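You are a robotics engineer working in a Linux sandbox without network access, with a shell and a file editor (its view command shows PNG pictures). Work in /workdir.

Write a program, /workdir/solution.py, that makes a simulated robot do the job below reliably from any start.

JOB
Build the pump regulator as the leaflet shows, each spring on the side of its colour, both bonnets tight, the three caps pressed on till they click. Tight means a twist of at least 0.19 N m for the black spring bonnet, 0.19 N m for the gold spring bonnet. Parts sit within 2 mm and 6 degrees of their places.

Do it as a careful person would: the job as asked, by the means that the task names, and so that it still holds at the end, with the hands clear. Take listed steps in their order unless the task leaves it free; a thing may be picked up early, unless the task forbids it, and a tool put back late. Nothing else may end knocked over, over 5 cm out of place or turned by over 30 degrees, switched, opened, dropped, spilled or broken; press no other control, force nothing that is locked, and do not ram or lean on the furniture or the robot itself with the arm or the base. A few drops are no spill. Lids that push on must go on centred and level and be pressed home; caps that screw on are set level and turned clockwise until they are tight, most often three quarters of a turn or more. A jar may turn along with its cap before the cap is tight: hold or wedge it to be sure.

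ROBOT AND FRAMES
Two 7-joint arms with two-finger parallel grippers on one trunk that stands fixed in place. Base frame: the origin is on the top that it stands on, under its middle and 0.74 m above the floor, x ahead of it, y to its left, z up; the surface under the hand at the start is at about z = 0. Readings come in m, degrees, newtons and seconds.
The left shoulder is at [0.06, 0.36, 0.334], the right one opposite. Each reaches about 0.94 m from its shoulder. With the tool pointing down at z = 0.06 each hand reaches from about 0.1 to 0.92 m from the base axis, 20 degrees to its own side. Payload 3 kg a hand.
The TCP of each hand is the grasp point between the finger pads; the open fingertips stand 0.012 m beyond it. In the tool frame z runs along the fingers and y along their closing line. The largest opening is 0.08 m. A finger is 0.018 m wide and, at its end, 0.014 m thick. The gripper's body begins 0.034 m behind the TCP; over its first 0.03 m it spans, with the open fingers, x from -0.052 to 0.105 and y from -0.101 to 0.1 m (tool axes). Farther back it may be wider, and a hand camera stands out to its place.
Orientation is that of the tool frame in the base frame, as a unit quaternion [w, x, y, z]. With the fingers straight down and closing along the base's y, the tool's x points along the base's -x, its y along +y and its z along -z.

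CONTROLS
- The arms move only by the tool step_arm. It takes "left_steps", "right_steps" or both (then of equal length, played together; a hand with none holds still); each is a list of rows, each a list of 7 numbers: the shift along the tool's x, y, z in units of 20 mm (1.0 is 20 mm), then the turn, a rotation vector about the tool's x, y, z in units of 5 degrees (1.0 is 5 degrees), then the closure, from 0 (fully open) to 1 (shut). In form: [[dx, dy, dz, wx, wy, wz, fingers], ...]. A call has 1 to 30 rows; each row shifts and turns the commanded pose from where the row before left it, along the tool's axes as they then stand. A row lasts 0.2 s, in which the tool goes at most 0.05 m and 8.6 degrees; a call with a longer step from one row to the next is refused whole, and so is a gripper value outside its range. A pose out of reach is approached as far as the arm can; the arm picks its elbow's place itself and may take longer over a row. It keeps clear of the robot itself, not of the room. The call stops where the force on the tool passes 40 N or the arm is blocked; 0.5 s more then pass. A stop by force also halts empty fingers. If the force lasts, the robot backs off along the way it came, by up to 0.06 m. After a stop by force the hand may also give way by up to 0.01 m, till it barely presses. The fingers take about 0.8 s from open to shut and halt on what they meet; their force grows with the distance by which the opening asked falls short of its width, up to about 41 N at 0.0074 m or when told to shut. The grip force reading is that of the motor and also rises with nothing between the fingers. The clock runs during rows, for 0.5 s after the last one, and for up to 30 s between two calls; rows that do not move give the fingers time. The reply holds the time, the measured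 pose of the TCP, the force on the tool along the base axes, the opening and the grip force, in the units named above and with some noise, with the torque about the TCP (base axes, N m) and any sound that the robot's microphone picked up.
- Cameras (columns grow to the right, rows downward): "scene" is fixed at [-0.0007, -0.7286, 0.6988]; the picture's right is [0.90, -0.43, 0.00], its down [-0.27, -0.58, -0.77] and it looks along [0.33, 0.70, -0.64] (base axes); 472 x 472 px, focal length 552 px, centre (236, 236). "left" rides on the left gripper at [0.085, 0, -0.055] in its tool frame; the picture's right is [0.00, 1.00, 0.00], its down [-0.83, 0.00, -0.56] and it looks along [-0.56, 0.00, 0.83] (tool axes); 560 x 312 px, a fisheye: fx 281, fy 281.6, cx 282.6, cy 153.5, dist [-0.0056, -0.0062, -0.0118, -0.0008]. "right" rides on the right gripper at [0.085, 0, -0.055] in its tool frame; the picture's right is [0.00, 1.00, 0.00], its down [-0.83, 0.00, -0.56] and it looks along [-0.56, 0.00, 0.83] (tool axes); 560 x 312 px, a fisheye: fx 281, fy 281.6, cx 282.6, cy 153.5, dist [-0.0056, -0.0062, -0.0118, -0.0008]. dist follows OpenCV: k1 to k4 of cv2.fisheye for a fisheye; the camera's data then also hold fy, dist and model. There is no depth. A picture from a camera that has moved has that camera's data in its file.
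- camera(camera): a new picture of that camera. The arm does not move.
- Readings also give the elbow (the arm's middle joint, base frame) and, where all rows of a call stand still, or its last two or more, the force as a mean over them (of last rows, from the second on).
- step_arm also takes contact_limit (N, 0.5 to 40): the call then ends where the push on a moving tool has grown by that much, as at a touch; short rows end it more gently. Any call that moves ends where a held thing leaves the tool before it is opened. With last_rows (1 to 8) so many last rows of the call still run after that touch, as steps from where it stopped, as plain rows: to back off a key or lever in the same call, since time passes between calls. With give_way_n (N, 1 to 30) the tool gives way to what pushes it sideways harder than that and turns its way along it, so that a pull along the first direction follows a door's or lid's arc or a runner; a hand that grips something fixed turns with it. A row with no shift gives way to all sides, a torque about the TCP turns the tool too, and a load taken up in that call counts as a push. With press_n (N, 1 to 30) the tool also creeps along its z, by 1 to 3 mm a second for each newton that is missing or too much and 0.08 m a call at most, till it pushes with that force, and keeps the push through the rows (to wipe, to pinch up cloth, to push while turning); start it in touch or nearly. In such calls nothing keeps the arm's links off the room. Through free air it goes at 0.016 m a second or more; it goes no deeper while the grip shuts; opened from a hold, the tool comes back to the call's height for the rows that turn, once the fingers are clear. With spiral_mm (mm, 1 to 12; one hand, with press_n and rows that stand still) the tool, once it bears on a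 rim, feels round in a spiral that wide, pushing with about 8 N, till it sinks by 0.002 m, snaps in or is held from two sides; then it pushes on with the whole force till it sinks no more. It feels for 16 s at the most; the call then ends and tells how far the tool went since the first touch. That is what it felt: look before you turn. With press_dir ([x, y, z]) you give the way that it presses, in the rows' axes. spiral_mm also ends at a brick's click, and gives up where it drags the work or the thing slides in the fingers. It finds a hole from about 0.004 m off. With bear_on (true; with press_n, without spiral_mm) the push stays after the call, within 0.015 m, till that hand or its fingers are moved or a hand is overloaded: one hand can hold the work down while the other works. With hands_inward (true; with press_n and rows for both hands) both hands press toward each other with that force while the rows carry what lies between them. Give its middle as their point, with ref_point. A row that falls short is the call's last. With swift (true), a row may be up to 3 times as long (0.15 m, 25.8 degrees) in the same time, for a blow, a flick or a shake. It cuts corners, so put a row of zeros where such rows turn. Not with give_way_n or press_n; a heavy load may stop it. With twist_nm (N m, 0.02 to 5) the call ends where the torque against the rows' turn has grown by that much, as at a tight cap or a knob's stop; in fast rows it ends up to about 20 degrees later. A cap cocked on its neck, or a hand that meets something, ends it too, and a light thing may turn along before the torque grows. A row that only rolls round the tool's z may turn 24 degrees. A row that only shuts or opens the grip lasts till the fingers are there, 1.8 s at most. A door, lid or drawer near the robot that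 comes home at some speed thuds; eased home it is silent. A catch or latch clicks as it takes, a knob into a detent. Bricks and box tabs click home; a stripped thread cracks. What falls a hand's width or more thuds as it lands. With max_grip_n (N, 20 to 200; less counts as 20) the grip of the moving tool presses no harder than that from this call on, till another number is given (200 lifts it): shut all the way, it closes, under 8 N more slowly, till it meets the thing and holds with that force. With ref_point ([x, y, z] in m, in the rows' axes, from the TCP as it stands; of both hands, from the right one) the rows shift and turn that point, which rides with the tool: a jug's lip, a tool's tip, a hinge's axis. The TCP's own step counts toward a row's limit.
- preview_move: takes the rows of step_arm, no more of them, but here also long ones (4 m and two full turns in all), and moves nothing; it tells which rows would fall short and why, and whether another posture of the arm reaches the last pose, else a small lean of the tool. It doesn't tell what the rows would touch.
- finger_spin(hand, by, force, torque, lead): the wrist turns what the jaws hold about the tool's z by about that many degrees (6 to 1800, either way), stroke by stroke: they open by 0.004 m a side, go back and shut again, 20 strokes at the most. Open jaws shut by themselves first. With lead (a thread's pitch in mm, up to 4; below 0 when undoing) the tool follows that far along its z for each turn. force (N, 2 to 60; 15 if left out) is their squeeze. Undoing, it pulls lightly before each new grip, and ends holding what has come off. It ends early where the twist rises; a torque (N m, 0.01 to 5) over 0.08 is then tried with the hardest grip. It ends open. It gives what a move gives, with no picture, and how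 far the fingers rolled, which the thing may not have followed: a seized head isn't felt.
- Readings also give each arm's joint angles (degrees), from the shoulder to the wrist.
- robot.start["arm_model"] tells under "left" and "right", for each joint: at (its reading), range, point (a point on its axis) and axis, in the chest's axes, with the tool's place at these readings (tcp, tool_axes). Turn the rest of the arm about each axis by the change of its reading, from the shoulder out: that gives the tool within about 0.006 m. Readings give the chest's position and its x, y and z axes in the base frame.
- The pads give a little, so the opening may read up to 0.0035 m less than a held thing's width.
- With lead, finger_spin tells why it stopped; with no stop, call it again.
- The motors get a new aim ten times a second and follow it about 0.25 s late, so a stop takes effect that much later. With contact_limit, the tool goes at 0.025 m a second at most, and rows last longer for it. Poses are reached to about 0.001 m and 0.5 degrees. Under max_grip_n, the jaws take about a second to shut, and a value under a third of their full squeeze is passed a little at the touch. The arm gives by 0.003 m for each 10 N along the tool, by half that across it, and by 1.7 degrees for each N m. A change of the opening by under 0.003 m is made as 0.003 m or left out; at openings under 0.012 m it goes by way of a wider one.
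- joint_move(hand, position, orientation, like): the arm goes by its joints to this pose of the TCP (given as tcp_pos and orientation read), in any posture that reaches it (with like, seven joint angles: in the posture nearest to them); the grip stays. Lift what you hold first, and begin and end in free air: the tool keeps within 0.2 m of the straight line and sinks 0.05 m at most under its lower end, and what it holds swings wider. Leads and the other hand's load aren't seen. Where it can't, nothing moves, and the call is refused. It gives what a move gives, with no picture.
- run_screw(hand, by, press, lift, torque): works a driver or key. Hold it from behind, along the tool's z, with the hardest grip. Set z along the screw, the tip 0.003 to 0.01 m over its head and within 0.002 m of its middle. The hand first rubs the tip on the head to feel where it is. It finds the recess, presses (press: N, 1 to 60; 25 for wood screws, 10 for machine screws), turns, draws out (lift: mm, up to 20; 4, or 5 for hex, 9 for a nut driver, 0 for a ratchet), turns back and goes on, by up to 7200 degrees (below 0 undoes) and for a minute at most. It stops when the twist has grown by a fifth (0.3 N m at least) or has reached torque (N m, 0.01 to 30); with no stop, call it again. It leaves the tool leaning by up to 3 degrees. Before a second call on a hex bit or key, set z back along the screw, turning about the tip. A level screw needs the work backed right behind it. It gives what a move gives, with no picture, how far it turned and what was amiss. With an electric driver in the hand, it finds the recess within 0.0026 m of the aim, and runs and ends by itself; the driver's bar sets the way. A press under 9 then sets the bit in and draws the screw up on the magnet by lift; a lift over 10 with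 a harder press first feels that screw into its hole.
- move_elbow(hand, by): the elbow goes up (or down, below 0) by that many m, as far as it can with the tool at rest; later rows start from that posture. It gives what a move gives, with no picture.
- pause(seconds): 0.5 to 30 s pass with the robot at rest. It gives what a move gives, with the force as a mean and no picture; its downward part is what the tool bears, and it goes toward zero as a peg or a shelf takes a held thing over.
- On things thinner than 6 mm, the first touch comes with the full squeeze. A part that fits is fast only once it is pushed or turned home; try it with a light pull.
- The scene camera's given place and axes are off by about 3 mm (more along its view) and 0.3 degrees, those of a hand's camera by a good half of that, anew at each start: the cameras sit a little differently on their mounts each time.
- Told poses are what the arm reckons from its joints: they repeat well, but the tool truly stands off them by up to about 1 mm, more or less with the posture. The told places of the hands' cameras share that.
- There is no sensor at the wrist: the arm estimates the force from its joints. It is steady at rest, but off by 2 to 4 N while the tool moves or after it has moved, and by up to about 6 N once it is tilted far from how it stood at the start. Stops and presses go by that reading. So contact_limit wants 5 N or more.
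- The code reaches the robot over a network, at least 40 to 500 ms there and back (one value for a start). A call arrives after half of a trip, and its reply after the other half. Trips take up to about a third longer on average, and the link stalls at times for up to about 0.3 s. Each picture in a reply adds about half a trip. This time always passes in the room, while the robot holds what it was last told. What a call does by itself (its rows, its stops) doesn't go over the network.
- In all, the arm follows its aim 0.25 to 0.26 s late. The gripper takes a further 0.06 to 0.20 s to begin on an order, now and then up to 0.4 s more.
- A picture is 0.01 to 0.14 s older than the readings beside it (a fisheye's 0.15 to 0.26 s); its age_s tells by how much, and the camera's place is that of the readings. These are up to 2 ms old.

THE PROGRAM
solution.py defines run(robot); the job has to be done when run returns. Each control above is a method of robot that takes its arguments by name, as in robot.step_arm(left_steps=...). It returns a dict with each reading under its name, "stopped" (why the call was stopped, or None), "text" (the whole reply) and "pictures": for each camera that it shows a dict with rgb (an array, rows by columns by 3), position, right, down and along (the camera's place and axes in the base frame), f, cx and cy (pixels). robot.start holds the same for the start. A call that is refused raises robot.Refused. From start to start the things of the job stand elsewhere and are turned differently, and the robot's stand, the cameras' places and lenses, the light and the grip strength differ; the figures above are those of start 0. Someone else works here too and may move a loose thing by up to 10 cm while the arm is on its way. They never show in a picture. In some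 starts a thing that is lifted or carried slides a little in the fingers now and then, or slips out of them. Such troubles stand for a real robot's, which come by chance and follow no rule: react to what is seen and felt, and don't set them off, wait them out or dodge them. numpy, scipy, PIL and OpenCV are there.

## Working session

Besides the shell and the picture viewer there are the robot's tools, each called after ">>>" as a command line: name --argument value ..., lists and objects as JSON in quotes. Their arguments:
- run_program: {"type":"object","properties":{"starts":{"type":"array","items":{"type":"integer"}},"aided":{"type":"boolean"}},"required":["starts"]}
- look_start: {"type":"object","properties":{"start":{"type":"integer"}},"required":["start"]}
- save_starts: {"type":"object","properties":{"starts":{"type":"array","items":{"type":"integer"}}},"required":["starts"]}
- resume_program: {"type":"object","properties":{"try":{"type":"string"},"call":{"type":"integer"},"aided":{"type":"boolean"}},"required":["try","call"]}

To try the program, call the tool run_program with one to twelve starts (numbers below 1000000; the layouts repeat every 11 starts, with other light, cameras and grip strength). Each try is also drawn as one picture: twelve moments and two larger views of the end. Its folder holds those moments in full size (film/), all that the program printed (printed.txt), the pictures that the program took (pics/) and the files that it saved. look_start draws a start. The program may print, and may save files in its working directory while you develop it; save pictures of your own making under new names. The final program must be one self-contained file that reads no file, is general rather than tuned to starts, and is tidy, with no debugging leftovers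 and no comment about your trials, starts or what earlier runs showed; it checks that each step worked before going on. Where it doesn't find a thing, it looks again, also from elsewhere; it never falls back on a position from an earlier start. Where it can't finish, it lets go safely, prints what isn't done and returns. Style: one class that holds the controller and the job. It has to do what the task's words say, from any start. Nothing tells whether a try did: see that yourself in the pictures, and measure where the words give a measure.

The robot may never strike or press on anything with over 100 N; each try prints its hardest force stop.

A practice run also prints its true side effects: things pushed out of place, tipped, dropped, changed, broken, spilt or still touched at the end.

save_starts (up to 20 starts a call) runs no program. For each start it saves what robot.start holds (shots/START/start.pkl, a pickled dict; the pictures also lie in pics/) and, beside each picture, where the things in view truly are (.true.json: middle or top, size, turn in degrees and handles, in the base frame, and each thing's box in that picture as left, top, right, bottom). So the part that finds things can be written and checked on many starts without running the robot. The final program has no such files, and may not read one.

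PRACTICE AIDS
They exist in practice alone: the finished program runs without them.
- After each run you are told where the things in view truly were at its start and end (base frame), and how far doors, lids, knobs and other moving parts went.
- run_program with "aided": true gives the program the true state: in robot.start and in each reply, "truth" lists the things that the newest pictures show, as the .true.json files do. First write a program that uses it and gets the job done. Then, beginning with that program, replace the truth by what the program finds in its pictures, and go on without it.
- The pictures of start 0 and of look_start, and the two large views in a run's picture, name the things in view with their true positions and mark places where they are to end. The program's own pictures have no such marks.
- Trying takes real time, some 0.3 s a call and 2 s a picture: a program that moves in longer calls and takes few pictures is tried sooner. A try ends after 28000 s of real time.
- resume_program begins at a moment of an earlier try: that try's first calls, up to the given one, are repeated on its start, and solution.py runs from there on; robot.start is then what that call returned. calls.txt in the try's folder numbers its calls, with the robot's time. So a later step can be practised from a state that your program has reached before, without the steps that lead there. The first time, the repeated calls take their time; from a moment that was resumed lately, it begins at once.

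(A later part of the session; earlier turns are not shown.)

```bash
cd /workdir && ls -la . src dev runs && cat src/00_head.py && wc -l src/*
```

```text
.:
total 72
drwxr-xr-x  8 agent agent  4096 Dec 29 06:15 .
drwxr-xr-x 22 root  root   4096 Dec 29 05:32 ..
drwxr-xr-x  2 agent agent  4096 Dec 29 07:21 dev
drwxr-xr-x  2 agent agent  4096 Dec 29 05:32 pics
drwxr-xr-x 34 agent agent  4096 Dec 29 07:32 runs
drwxr-xr-x 13 agent agent  4096 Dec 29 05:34 shots
-rw-r--r--  1 agent agent 38813 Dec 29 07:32 solution.py
drwxr-xr-x  2 agent agent  4096 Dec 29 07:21 src
drwxr-xr-x  3 agent agent  4096 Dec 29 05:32 start0

dev:
total 44
drwxr-xr-x 2 agent agent 4096 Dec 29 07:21 .
drwxr-xr-x 8 agent agent 4096 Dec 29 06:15 ..
-rw-r--r-- 1 agent agent 1842 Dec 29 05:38 base.py
-rw-r--r-- 1 agent agent 1963 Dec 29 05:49 cam.py
-rw-r--r-- 1 agent agent  413 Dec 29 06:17 fake.py
-rw-r--r-- 1 agent agent 1538 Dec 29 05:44 kin.py
-rw-r--r-- 1 agent agent 1615 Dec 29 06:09 lay.py
-rw-r--r-- 1 agent agent  675 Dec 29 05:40 mont.py
-rw-r--r-- 1 agent agent  848 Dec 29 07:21 pm.py
-rw-r--r-- 1 agent agent  965 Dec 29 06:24 ranks.py
-rw-r--r-- 1 agent agent 3640 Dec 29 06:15 survey_script.py

runs:
total 152
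drwxr-xr-x 34 agent agent  4096 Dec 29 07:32 .
drwxr-xr-x  8 agent agent  4096 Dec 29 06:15 ..
drwxr-xr-x  3 agent agent  4096 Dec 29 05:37 002_start9
drwxr-xr-x  4 agent agent  4096 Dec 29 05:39 003_start9
drwxr-xr-x  4 agent agent  4096 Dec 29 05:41 004_start9
drwxr-xr-x  4 agent agent  4096 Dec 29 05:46 005_start2
drwxr-xr-x  4 agent agent  4096 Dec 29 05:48 006_start10
drwxr-xr-x  4 agent agent  4096 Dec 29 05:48 006_start4
drwxr-xr-x  4 agent agent  4096 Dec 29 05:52 007_start4
drwxr-xr-x  4 agent agent  4096 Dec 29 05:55 008_start11
drwxr-xr-x  4 agent agent  4096 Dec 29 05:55 008_start12
drwxr-xr-x  4 agent agent  4096 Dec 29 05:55 008_start13
drwxr-xr-x  4 agent agent  4096 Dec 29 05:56 009_start14
drwxr-xr-x  4 agent agent  4096 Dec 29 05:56 009_start15
drwxr-xr-x  4 agent agent  4096 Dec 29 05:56 009_start16
drwxr-xr-x  4 agent agent  4096 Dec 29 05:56 009_start17
drwxr-xr-x  4 agent agent  4096 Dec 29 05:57 009_start18
drwxr-xr-x  4 agent agent  4096 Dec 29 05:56 009_start19
drwxr-xr-x  4 agent agent  4096 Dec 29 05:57 009_start20
drwxr-xr-x  4 agent agent  4096 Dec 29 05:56 009_start21
drwxr-xr-x  4 agent agent  4096 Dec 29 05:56 009_start22
drwxr-xr-x  4 agent agent  4096 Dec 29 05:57 009_start23
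drwxr-xr-x  4 agent agent  4096 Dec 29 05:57 009_start24
drwxr-xr-x  4 agent agent  4096 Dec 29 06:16 010_start10
drwxr-xr-x  4 agent agent  4096 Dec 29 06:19 011_start10
drwxr-xr-x  4 agent agent  4096 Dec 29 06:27 012_start0
drwxr-xr-x  4 agent agent  4096 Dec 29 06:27 012_start1
drwxr-xr-x  4 agent agent  4096 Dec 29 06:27 012_start2
drwxr-xr-x  4 agent agent  4096 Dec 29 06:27 012_start5
drwxr-xr-x  4 agent agent  4096 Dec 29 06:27 012_start7
drwxr-xr-x  4 agent agent  4096 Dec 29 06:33 013_start10
drwxr-xr-x  4 agent agent 20480 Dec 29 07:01 014_start10
drwxr-xr-x  4 agent agent  4096 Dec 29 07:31 015_start10
drwxr-xr-x  4 agent agent  4096 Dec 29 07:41 016_start10

src:
total 60
drwxr-xr-x 2 agent agent  4096 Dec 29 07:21 .
drwxr-xr-x 8 agent agent  4096 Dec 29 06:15 ..
-rw-r--r-- 1 agent agent  2191 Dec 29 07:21 00_head.py
-rw-r--r-- 1 agent agent 25915 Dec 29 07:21 10_core.py
-rw-r--r-- 1 agent agent   734 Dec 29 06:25 exp1.py
-rw-r--r-- 1 agent agent  1700 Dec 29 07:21 exp2.py
-rw-r--r-- 1 agent agent  9007 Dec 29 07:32 proto.py
"""Builds the pump regulator with a two-armed robot."""
import cv2
import numpy as np
from scipy.spatial.transform import Rotation

MM = 0.001
UP = np.array([0.0, 0.0, 1.0])
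SIDE = {'left': 1, 'right': -1}

# Parts are turned shapes: (from, to, radius) along the axis, in mm from the foot.
# 'grip' is the height of the grasp point over the foot, 'width' what the jaws then hold.
PARTS = {
    'damping jet': dict(colour='brass', rings=[(0, 18, 6.5)], grip=21, width=13),
    'jet cap': dict(colour='yellow', rings=[(0, 8, 6.5), (8, 11, 12), (11, 23, 9)], grip=24.5, width=18),
    'pressure spool': dict(colour='grey', rings=[(0, 43, 6), (43, 53, 4)], grip=46, width=12),
    'flow spool': dict(colour='grey', rings=[(0, 43, 7.5), (43, 53, 4)], grip=46, width=15),
    'spring seat': dict(colour='brass', rings=[(0, 9, 10.5), (9, 15, 6.3)], grip=14, width=21),
    'red regulator spring': dict(colour='red', rings=[(0, 36, 10)], grip=30, width=20),
    'green regulator spring': dict(colour='green', rings=[(0, 36, 10)], grip=30, width=20),
    'spring guide': dict(colour='grey', rings=[(0, 12, 6.3), (12, 21, 10.5)], grip=25, width=21),
    'black spring bonnet': dict(colour='grey', rings=[(0, 47, 16.5), (47, 73, 17.5), (73, 84, 6)], grip=64, width=35),
    'gold spring bonnet': dict(colour='brass', rings=[(0, 47, 18.5), (47, 73, 19.5), (73, 84, 8)], grip=64, width=39),
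    'red tamper cap': dict(colour='red', rings=[(0, 18, 10.5)], grip=17, width=21),
    'green tamper cap': dict(colour='green', rings=[(0, 18, 12.5)], grip=17, width=25),
}

# The hand as prisms, in mm in the tool frame: half the width along y, and the outline in x and z.
HAND = [(103, [(-21, -34), (21, -34), (32, -95), (32, -112), (-32, -112), (-32, -95)]),
        (19, [(-28, -43), (-53, -43), (-53, -83), (-28, -83)]),
        (8, [(28, -86), (76, -65), (80, -74), (30, -97)]),
        (18, [(95, -48), (110, -70), (90, -84), (75, -62)]),
        (46, [(-46, -112), (46, -112), (46, -200), (-46, -200)])]

# The height map of the bench: its corner, its cell and its size in cells.
MAP_CORNER, MAP_CELL, MAP_SHAPE = np.array([-0.25, -0.95]), 0.002, (600, 950)
MARGINS = (0.002, 0.004, 0.007, 0.011, 0.016)

   37 src/00_head.py
  481 src/10_core.py
   15 src/exp1.py
   33 src/exp2.py
  162 src/proto.py
  728 total
```

```bash
cd /workdir && cat src/10_core.py
```

```text
class Failed(Exception):
    """A step could not be done."""


class Assembler:
    """The controller of both arms and the job."""

    def __init__(self, robot):
        self.robot = robot
        self.now = robot.start
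        self.closure = {hand: 0.0 for hand in SIDE}
        self.chain = {hand: self.read_chain(hand) for hand in SIDE}
        self.own = self.height_map(self.own_pieces())
        self.own_maps = [self.swollen(self.own, 2 * margin) for margin in MARGINS]
        self.things = []
        self.carriers = []
        self.body = None
        self.leaflet = None
        self.held = None
        self.active = None

    # ---------------------------------------------------------------- geometry

    @staticmethod
    def unit(v):
        return v / np.linalg.norm(v, axis=-1, keepdims=True)

    @staticmethod
    def heading(angle):
        return np.array([np.cos(np.radians(angle)), np.sin(np.radians(angle)), 0.0])

    @staticmethod
    def bearing(v):
        return np.degrees(np.arctan2(v[..., 1], v[..., 0]))

    @staticmethod
    def wrap(angle, middle=0.0):
        return (angle - middle + 180) % 360 - 180 + middle

    @staticmethod
    def frame(yaw, tilt=0.0, roll=0.0):
        """Tool axes: leaning by tilt toward the heading yaw, and rolled about that heading."""
        angles = np.stack(np.broadcast_arrays(yaw, roll, 180.0 - np.asarray(tilt)), -1)
        return Rotation.from_euler('ZXY', angles, degrees=True).as_matrix()

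    def angles(self, axes):
        yaw, roll, pitch = Rotation.from_matrix(axes).as_euler('ZXY', degrees=True).T
        return yaw, self.wrap(180 - pitch), roll

    def across(self, axis):
        """Two directions at right angles to an axis."""
        u = self.unit(np.cross(axis, UP if abs(axis[2]) < 0.7 else [1.0, 0.0, 0.0]))
        return u, np.cross(axis, u)

    def circle(self, centre, axis, radius, count=24):
        u, v = self.across(axis)
        turn = np.arange(count)[:, None] * 2 * np.pi / count
        return centre + radius * (np.cos(turn) * u + np.sin(turn) * v)

    def hulls(self, thing, count=24):
        """The two rims of each cylinder that a part is made of."""
        foot, axis = thing['foot'], thing['axis']
        return [np.vstack([self.circle(foot + axis * z * MM, axis, radius * MM, count) for z in (low, high)])
                for low, high, radius in PARTS[thing['kind']]['rings']]

    @staticmethod
    def length(kind):
        return PARTS[kind]['rings'][-1][1] * MM

    def middle(self, thing):
        return thing['foot'] + thing['axis'] * self.length(thing['kind']) / 2

    def block(self, place, x, y, z):
        """The corners of a box, given by its spans in mm about a place (centre and yaw)."""
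        ahead, left = self.heading(place['yaw']), self.heading(place['yaw'] + 90)
        return np.array([place['centre'] + (a * ahead + b * left + c * UP) * MM for a in x for b in y for c in z])

    def port(self, side):
        """The foot of the body's red (1), middle (0) or green (-1) bore."""
        return self.body['centre'] + self.heading(self.body['yaw'] + 90) * side * 48 * MM

    # ---------------------------------------------------------------- kinematics

    def read_chain(self, hand):
        model, chest = self.robot.start['arm_model'][hand], np.array(self.robot.start['chest position'])
        return dict(zero=np.radians(model['at']), limits=np.radians(model['range']),
                    points=np.array(model['point']) + chest, axes=self.unit(np.array(model['axis'])),
                    tcp=np.array(model['tcp']) + chest,
                    tool=Rotation.from_matrix(np.array(model['tool_axes']).T).as_matrix())

    def shoulder(self, hand):
        return self.chain[hand]['points'][0] * [1, 1, 0]

    def forward(self, hand, joints):
        """For rows of joint angles: the tool's pose and a point and the direction of each joint's axis."""
        chain = self.chain[hand]
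        turn, shift = np.tile(np.eye(3), (len(joints), 1, 1)), np.zeros((len(joints), 3))
        points, axes = [], []
        for j in range(7):
            points.append(turn @ chain['points'][j] + shift)
            axes.append(turn @ chain['axes'][j])
            step = np.outer(joints[:, j] - chain['zero'][j], chain['axes'][j])
            turn = turn @ Rotation.from_rotvec(step).as_matrix()
            shift = points[-1] - turn @ chain['points'][j]
        return turn @ chain['tcp'] + shift, turn @ chain['tool'], np.stack(points, 1), np.stack(axes, 1)

    def inverse(self, hand, places, frames):
        """Elbow-up joint angles for tool poses, and by how many degrees they keep off their limits."""
        limits, side = self.chain[hand]['limits'], SIDE[hand]
        azimuth = self.bearing(places - self.shoulder(hand))
        roll = self.wrap(side * (self.bearing(frames[:, :, 1]) - 90 - azimuth), -45)
        joints = np.tile([0.0, 10, 0, 135, 0, 35, 0], (len(places), 1))
        joints[:, 0], joints[:, 6] = -side * azimuth, roll
        joints = np.radians(joints)
        for _ in range(40):
            tcp, tool, points, axes = self.forward(hand, joints)
            twist = Rotation.from_matrix(frames @ tool.transpose(0, 2, 1)).as_rotvec()
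            error = np.hstack([places - tcp, 0.3 * twist])
            slopes = np.concatenate([np.cross(axes, tcp[:, None] - points), 0.3 * axes], 2)
            gram = slopes.transpose(0, 2, 1) @ slopes + 2e-4 * np.eye(6)
            step = (slopes @ np.linalg.solve(gram, error[..., None]))[..., 0]
            step *= np.minimum(1, 0.3 / (np.abs(step).max(1, keepdims=True) + 1e-9))
            joints = np.clip(joints + step, limits[:, 0] + 0.02, limits[:, 1] - 0.02)
        slack = np.degrees(np.minimum(joints - limits[:, 0], limits[:, 1] - joints).min(1))
        return joints, np.where(np.linalg.norm(error, axis=1) < 0.002, slack, -1.0)

    # ---------------------------------------------------------------- room to move

    @staticmethod
    def cells(points):
        index = np.round((points[..., :2] - MAP_CORNER) / MAP_CELL).astype(np.int32)
        return np.clip(index, 0, np.array(MAP_SHAPE) - 1)

    def column(self, centre, radius, top):
        return np.vstack([self.circle(centre + z * UP, UP, radius) for z in (0, top)])

    def own_pieces(self):
        """Convex pieces of the robot's post and of the feet of its arms."""
        pieces = [self.block(dict(centre=np.zeros(3), yaw=0.0), (-120, 63), (-32, 32), (0, 106)),
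                  self.column(np.zeros(3), 0.05, 0.05), self.column(np.array([-0.012, 0, 0]), 0.027, 0.45)]
        for hand in SIDE:
            foot = self.shoulder(hand)
            pieces += [self.block(dict(centre=foot, yaw=0.0), (-160, 0), (-97, 97), (0, 90)),
                       self.column(foot, 0.076, 0.14), self.column(foot, 0.06, 0.3)]
        return pieces

    def fixed_pieces(self):
        """Convex pieces of the carriers and of the regulator's body."""
        pieces = [self.block(carrier, (-75, 75), (-20, 20), (0, 18)) for carrier in self.carriers]
        if self.body:
            pieces += [self.column(bolt, 0.007, 0.018) for bolt in self.block(self.body, (-35, 35), (-101, 101), (0,))]
            pieces += [self.block(self.body, (-45, 45), (-112, 112), (0, 11)),
                       self.block(self.body, (-28, 28), (-79, 79), (0, 68)),
                       self.column(self.port(1), 0.013, 0.078), self.column(self.port(-1), 0.013, 0.078)]
        return pieces

    def height_map(self, pieces):
        heights = np.zeros(MAP_SHAPE, np.float32)
        for piece in sorted(pieces, key=lambda corners: corners[:, 2].max()):
            outline = cv2.convexHull(np.ascontiguousarray(self.cells(piece)[:, ::-1]))
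            cv2.fillConvexPoly(heights, outline, float(piece[:, 2].max()))
        return heights

    def relief(self, skip=None):
        """The height map of all that is known to stand on the bench, but for one part."""
        pieces = self.fixed_pieces()
        for thing in self.things:
            if thing is not skip:
                pieces += self.hulls(thing)
        if self.leaflet:
            pieces += [self.block(self.leaflet, (x, 200), (-213, 213), (0, min(270, (x + 6) * 1.45)))
                       for x in range(-2, 196, 4)]
        return self.height_map(pieces)

    @staticmethod
    def swollen(heights, margin):
        """A height map with all things grown by a margin; the bare bench stays as it is."""
        size = 2 * int(round(margin / MAP_CELL)) + 1
        wide = cv2.dilate(heights, cv2.getStructuringElement(cv2.MORPH_ELLIPSE, (size, size)))
        return np.where(wide > 0, wide + margin, 0)

    @staticmethod
    def hand_points(opening):
        """Points on the hand's faces, in the tool frame."""
        half = opening / MM / 2
        prisms = [(-width, width, outline, 11) for width, outline in HAND]
        for sign in (1, -1):
            prisms += [(sign * half, sign * (half + 14), [(-9, 12), (9, 12), (9, -9), (-9, -9)], 7),
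                       (sign * (half + 12), sign * (half + 27), [(-10, -20), (10, -20), (10, -34), (-10, -34)], 10)]
        points = []
        for left, right, outline, pitch in prisms:
            corners = np.array(outline, float)
            rim = np.vstack([np.linspace(a, b, int(np.linalg.norm(b - a) / pitch) + 1, endpoint=False)
                             for a, b in zip(corners, np.roll(corners, -1, 0))])
            points += [np.insert(rim, 1, y, 1) for y in np.linspace(left, right, int(abs(right - left) / pitch) + 2)]
            points += [np.insert((rim[::2] + corners.mean(0)) / 2, 1, y, 1) for y in (left, right)]
        return np.vstack(points) * MM

    def arm_points(self, hand, joints):
        """Points on the underside of the wrist and forearm, for rows of joint angles."""
        tcp, tool, points, axes = self.forward(hand, joints)
        elbow, wrist, pin = points[:, 3], points[:, 5], axes[:, 5]
        centres = [tcp - 0.207 * tool[:, :, 2], wrist + 0.06 * pin, wrist - 0.06 * pin]
        centres += [wrist + share * (elbow - wrist) for share in (0.25, 0.5, 0.75)]
        ball = np.vstack([self.circle(-UP * np.sin(dip), UP, np.cos(dip), 14) for dip in (0, 0.5, 0.9, 1.3)])
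        return np.concatenate([centre[:, None] + 0.062 * ball for centre in centres], 1)

    def depth_in(self, heights, points):
        """By how much each set of points has to rise to be clear of a height map."""
        index = self.cells(points)
        return (heights[index[..., 0], index[..., 1]] - points[..., 2]).max(-1)

    def clearance(self, maps, points):
        """The widest of the margins that each set of points keeps."""
        return np.max([np.where(self.depth_in(heights, points) < 0, margin, 0)
                       for margin, heights in zip(MARGINS, maps)], 0)

    # ---------------------------------------------------------------- motion

    def pose(self, hand):
        w, x, y, z = self.now[hand + '_orientation']
        return np.array(self.now[hand + '_tcp_pos']), Rotation.from_quat([x, y, z, w]).as_matrix()

    def opening(self, hand):
        return self.now[hand + '_grip_width']

    def force(self, hand):
        return np.array(self.now[hand + '_contact_force'])

    def rows(self, hand, poses, step, turn=8.0):
        """Rows that lead from the present pose through the given ones."""
        place, axes = self.pose(hand)
        rows = []
        for goal, goal_axes in poses:
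            spin = Rotation.from_matrix(axes.T @ goal_axes).as_rotvec()
            count = max(1, int(np.ceil(max(np.linalg.norm(goal - place) / step,
                                           np.degrees(np.linalg.norm(spin)) / turn))))
            for k in range(count):
                tool = axes @ Rotation.from_rotvec(spin * k / count).as_matrix()
                shift = tool.T @ (goal - place) / count / 0.02
                rows.append([*shift.tolist(), *(np.degrees(spin) / count / 5).tolist(), self.closure[hand]])
            place, axes = goal, goal_axes
        return rows

    def still(self, hand, count=1):
        return [[0.0] * 6 + [self.closure[hand]]] * count

    def play(self, hand, rows, **options):
        """Runs rows; returns why they were stopped, or None."""
        for first in range(0, len(rows), 30):
            self.now = self.robot.step_arm(**{hand + '_steps': rows[first:first + 30]}, **options)
            if self.now['stopped']:
                return self.now['stopped']
        return None

    def move(self, hand, place, axes=None, step=0.02, **options):
        axes = self.pose(hand)[1] if axes is None else axes
        return self.play(hand, self.rows(hand, [(place, axes)], step), **options)

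    def settle(self, hand, place, axes, within=0.6 * MM):
        """Takes out what the arm lags behind a pose in free air."""
        for _ in range(2):
            at, tool = self.pose(hand)
            askew = np.degrees(Rotation.from_matrix(tool.T @ axes).magnitude())
            log('      settle', _, np.round((at - place) * 1000, 1), round(askew, 2))
            if np.linalg.norm(at - place) < within and askew < 0.6:
                break
            self.move(hand, place, axes, 0.01)

    def set_jaws(self, hand, opening, **options):
        self.closure[hand] = float(np.clip(1 - opening / 0.08, 0, 1))
        self.play(hand, self.still(hand), **options)

    def route(self, hand, goal, goal_axes):
        """Poses that swing the tool about its shoulder to a goal, no higher than the bench's things ask."""
        start, axes = self.pose(hand)
        yaw, tilt, roll = np.transpose([self.angles(axes), self.angles(goal_axes)])
        base, side = self.shoulder(hand), SIDE[hand]
        reach = [np.linalg.norm((p - base)[:2]) for p in (start, goal)]
        azimuth = np.array([self.bearing(p - base) for p in (start, goal)])
        wrist = self.wrap(side * (yaw - azimuth), np.array([self.now[hand + '_joint angles'][6], -45]))
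        count = int(min(22, max(np.linalg.norm(goal - start) / 0.045, np.ptp(wrist) / 16,
                                np.ptp(azimuth) / 8, np.ptp(tilt) / 8))) + 1
        share = np.linspace(0, 1, 3 * count + 1)
        swing, radius, wrist, tilt, roll, level = (np.interp(share, (0, 1), ends) for ends in
                                                   (azimuth, reach, wrist, tilt, roll, (start[2], goal[2])))
        if count > 4:
            radius = np.maximum(radius, np.interp(share, (0, 0.2, 0.8, 1), (reach[0], 0.31, 0.31, reach[1])))
        places = base + radius[:, None] * np.array([self.heading(a) for a in swing])
        frames = self.frame(swing + side * wrist, tilt, roll)
        points = self.hand_points(max(self.opening(hand), 0.08 * (1 - self.closure[hand])))
        if self.held:
            points = np.vstack([points, *self.hulls(self.held)])
        wide = self.swollen(self.relief(), 0.016)
        cloud = places[:, None] + points @ frames.transpose(0, 2, 1)
        need = np.maximum(level, self.depth_in(np.maximum(wide, np.minimum(self.own_maps[-1], 0.15)), cloud) + 0.008)
        need = np.max([np.pad(need, 3, 'edge')[k:k + len(need)] for k in range(7)], 0)
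        places[:, 2] = np.minimum(np.maximum.accumulate(need), np.maximum.accumulate(need[::-1])[::-1])
        places, frames = places[::3], frames[::3]
        joints, _ = self.inverse(hand, places, frames)
        places[:, 2] += max(0.0, self.depth_in(wide, self.arm_points(hand, joints)).max())
        return list(zip(places, frames)) + [(goal, goal_axes)]

    def reachable(self, hand, poses):
        try:
            reply = self.robot.preview_move(**{hand + '_steps': self.rows(hand, poses, 9.0, 179.0)})
        except self.robot.Refused:
            return False
        log('   preview', len(poses), reply['text'][:130].replace('\n', ' ')) if 'fall short' in reply['text'] else None
        return not any('fall short' in key for key in reply)

    def travel(self, hand, goal, axes):
        """Takes the tool to a pose in free air."""
        poses = self.route(hand, goal, axes)
        stop = self.play(hand, self.rows(hand, poses, 0.03 if self.held else 0.045))
        miss = np.linalg.norm(self.pose(hand)[0] - goal)
        log('travel', hand, goal, np.round(self.angles(axes)), 'top', round(max(p[2] for p, _ in poses), 3), 'miss', round(miss, 4), stop, self.now[hand + '_joint angles'])
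        return stop is None and miss < 0.012

    def park(self, hand):
        side = SIDE[hand]
        self.travel(hand, np.array([0.15, side * 0.83, 0.38]), self.frame(side * 45.0))

    def use(self, hand):
        """Makes room for a hand by parking the other."""
        if self.active not in (None, hand):
            self.park(self.active)
        self.active = hand

    # ---------------------------------------------------------------- grasps

    def stance(self, thing):
        rise = thing['axis'][2]
        return 'upright' if rise > 0.95 else 'inverted' if rise < -0.95 else 'lying'

    @staticmethod
    def tip_reach(lean):
        """How far the corner of a leaning finger stands beyond the grasp point."""
        return (12 * np.cos(np.radians(lean)) + 9 * np.sin(np.radians(abs(lean)))) * MM

    def grasp_options(self, thing):
        """Ways to take a part: (cost, grasp point, (yaw, tilt, roll), jaw opening)."""
        if self.stance(thing) == 'lying':
            return self.side_grasps(thing) + self.end_grasps(thing)
        part, options = PARTS[thing['kind']], []
        widest = 2 * MM * max(ring[2] for ring in part['rings'])
        if self.stance(thing) == 'upright':
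            tips = thing['foot'] + thing['axis'] * (part['grip'] - 12) * MM
            tilts = {tilt: 0 if tilt == 0 else 4 + abs(tilt) / 12 for tilt in (0, 10, -10, 18, -18, 26, -26, 33, -33, -41, -50)}
        else:
            low, high, _ = max(part['rings'], key=lambda ring: ring[2])
            tips = thing['foot'] + thing['axis'] * min(high - 1.5, low + 16) * MM
            tilts = {33: 0, 27: 2, -48: 0, -42: 2, 0: 12}
        for yaw in range(0, 360, 10):
            for tilt, cost in tilts.items():
                for shift in (0, 0.004, -0.004):
                    point = tips + UP * self.tip_reach(tilt) + shift * self.heading(yaw)
                    for gap, extra in ((0.016, 0.0), (0.008, 0.7)):
                        options.append((cost + extra + 300 * abs(shift), point, (yaw, tilt, 0), widest + gap))
        return options

    def side_grasps(self, thing):
        """Grasps across a lying part; those that let it be stood up cost least."""
        part, length, options = PARTS[thing['kind']], self.length(thing['kind']), []
        widest = 2 * MM * max(ring[2] for ring in part['rings'])
        best = max(0.017, min(part['grip'] * MM - 0.004, length * 0.68))
        stations = {best: 0.0, **({length * 0.5: 1.5, length * 0.3: 3.0} if length > 0.03 else {})}
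        for gap, extra in ((0.024, 0.0), (0.012, 0.7)):
            points = self.hand_points(widest + gap)
            fingers = points[points[:, 2] > -0.01]
            for sign, lean, roll in ((s, l, r) for s in (1, -1) for r in (0, 8, -8, 15, -15, 22, -22)
                                     for l in (50, 45, 39, 33, 27, 20, 10, 0, -10, -20, -32)):
                angles = (self.bearing(-sign * thing['axis']), sign * lean, roll)
                axes = self.frame(*angles)
                back = self.frame(angles[0], 0, roll)[:, 2]
                for station, cost in stations.items():
                    point = thing['foot'] + thing['axis'] * station
                    rise = max(0.0, 0.002 - (point[2] + (fingers @ axes[2]).min())) / -back[2]
                    stands = station + (points @ axes.T @ thing['axis']).min() > -0.008 and lean > 15
                    if rise < self.tip_reach(lean) - 0.0035:
                        cost += extra + abs(roll) / 8 + (abs(lean - 40) / 15 if stands else 9 + abs(lean) / 20)
                        options.append((cost, point - rise * back, angles, widest + gap))
        return options

    def end_grasps(self, thing):
        """Grasps from end to end of a lying part, good for carrying it elsewhere."""
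        rings = PARTS[thing['kind']]['rings']
        span, tips = rings[-1][1] * MM, 0.002
        if span > 0.074:
            span, tips = rings[-1][0] * MM, self.middle(thing)[2] + (rings[-1][2] + 1.5) * MM
        centre = (thing['foot'] + thing['axis'] * span / 2) * [1, 1, 0]
        return [(13 + abs(tilt) / 10, centre + UP * (tips + self.tip_reach(tilt)),
                 (self.bearing(thing['axis']) + turn, tilt, 0), min(0.08, span + 0.014))
                for turn in (90, -90) for tilt in (0, 10, -10, 20, -20, -30)]

    def rank(self, options, heights, hands=tuple(SIDE)):
        """Yields (cost, hand, option) for those that keep clear of all things and are in reach, the best first."""
        maps = [self.swollen(heights, margin) for margin in MARGINS]
        options, waiting = sorted(options, key=lambda option: option[0]), []
        for first in range(0, len(options), 300):
            waiting = sorted(waiting + self.rate(options[first:first + 300], maps, hands), key=lambda entry: entry[0])
            bound = options[first + 300][0] + 4 if first + 300 < len(options) else np.inf
            while waiting and waiting[0][0] <= bound:
                yield waiting.pop(0)

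    def rate(self, options, maps, hands):
        places = np.array([option[1] for option in options])
        frames = self.frame(*np.transpose([option[2] for option in options]))
        openings = np.array([option[3] for option in options])
        room, own_room = np.zeros((2, len(options)))
        for opening in set(openings):
            chosen = openings == opening
            cloud = places[chosen, None] + self.hand_points(opening) @ frames[chosen].transpose(0, 2, 1)
            room[chosen], own_room[chosen] = self.clearance(maps, cloud), self.clearance(self.own_maps, cloud)
        free, rated = np.flatnonzero((room > 0) & (own_room > 0)), []
        for hand in hands if len(free) else ():
            joints, slack = self.inverse(hand, places[free], frames[free])
            slack = np.minimum(slack, self.inverse(hand, places[free] + 0.06 * UP, frames[free])[1])
            links = self.arm_points(hand, joints)
            crowding = (self.own[tuple(np.moveaxis(self.cells(links), -1, 0))] > links[..., 2]).mean(1)
            for k, spare, arm, crowded in zip(free, slack, self.clearance(maps, links), crowding):
                if spare > 0 and arm > 0.005:
                    cost = options[k][0] + 0.016 / room[k] + 0.016 / arm + 0.016 / own_room[k]
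                    cost += 12 / (min(spare, 30) + 2) + 30 * crowded + (0.5 if hand != self.active else 0)
                    rated.append((cost, hand, options[k]))
                    OWN[hand, id(options[k])] = (own_room[k], round(crowded, 3), round(spare))
        return rated

    def choose(self, options, heights, hands=tuple(SIDE), hover=0.06):
        """The best option that the robot confirms, as (hand, point, axes, opening); or None."""
        refused = []
        for cost, hand, option in self.rank(options, heights, hands):
            _, point, angles, opening = option
            if any(hand == h and np.abs(self.wrap(np.subtract(angles, a))).max() < 5
                   and np.linalg.norm(point - p) < 0.02 for h, p, a in refused):
                continue
            self.use(hand)
            axes = self.frame(*angles)
            log('  try', round(cost, 1), hand, point, np.round(angles), opening, OWN[hand, id(option)])
            if self.reachable(hand, self.route(hand, point + hover * UP, axes) + [(point, axes)]):
                log('chosen', 'after', len(refused))
                return hand, point, axes, opening
            refused.append((hand, point, angles))
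            if len(refused) > 60:
                break
        return None

    def holding_tilt(self, rise):
        """The tool's tilts, from -80 to 80 degrees, and by how much each leaves the held axis off a rise."""
        tilts = np.arange(-80, 80.1, 0.25)
        up = self.frame(0.0, tilts)[:, 2] @ self.held['axis']
        return tilts, np.abs(np.degrees(np.arcsin(np.clip(up, -1, 1))) - rise)

    def resting_options(self, hand):
        """Ways to set the held part down on a free spot: upright if the hand allows it, else lying."""
        hull, points = np.vstack(self.hulls(self.held)), self.hand_points(self.opening(hand))
        tilts, askew = self.holding_tilt(90)
        ups = self.frame(0.0, tilts)[:, 2]
        heights = -(hull @ ups.T).min(0)
        possible = heights + (points @ ups.T).min(0) > 0.0012
        if askew[possible].min(initial=180) > 9:
            askew = self.holding_tilt(0)[1]
        best = np.argmin(np.where(possible, askew + 0.01 * np.abs(tilts), 999))
        here, middle = self.pose(hand)[0], self.middle(self.held)
        standing = ups[best] @ self.held['axis'] > 0.9
        free = self.swollen(np.maximum(self.relief(), self.own), 0.045 if standing else 0.075)
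        spots = []
        for x in np.arange(0.14, 0.55, 0.025):
            for y in np.arange(-0.5, 0.51, 0.025):
                spot = np.array([x, y, 0.0])
                apart = min(np.linalg.norm(spot - self.port(side)) for side in (1, 0, -1))
                if (self.depth_in(free, spot[None] + MM * UP) < 0 and apart > 0.125
                        and np.linalg.norm(spot - self.shoulder(hand)) > 0.33):
                    spots.append((8 * np.linalg.norm((spot - here)[:2]) + 5 * apart, spot))
        options = []
        for cost, spot in sorted(spots, key=lambda entry: entry[0])[:60]:
            for yaw in range(0, 360, 30):
                point = spot - self.frame(yaw, tilts[best]) @ middle * [1, 1, 0] + heights[best] * UP
                options.append((cost, point, (yaw, tilts[best], 0), min(0.08, self.opening(hand) + 0.016)))
        return options
```

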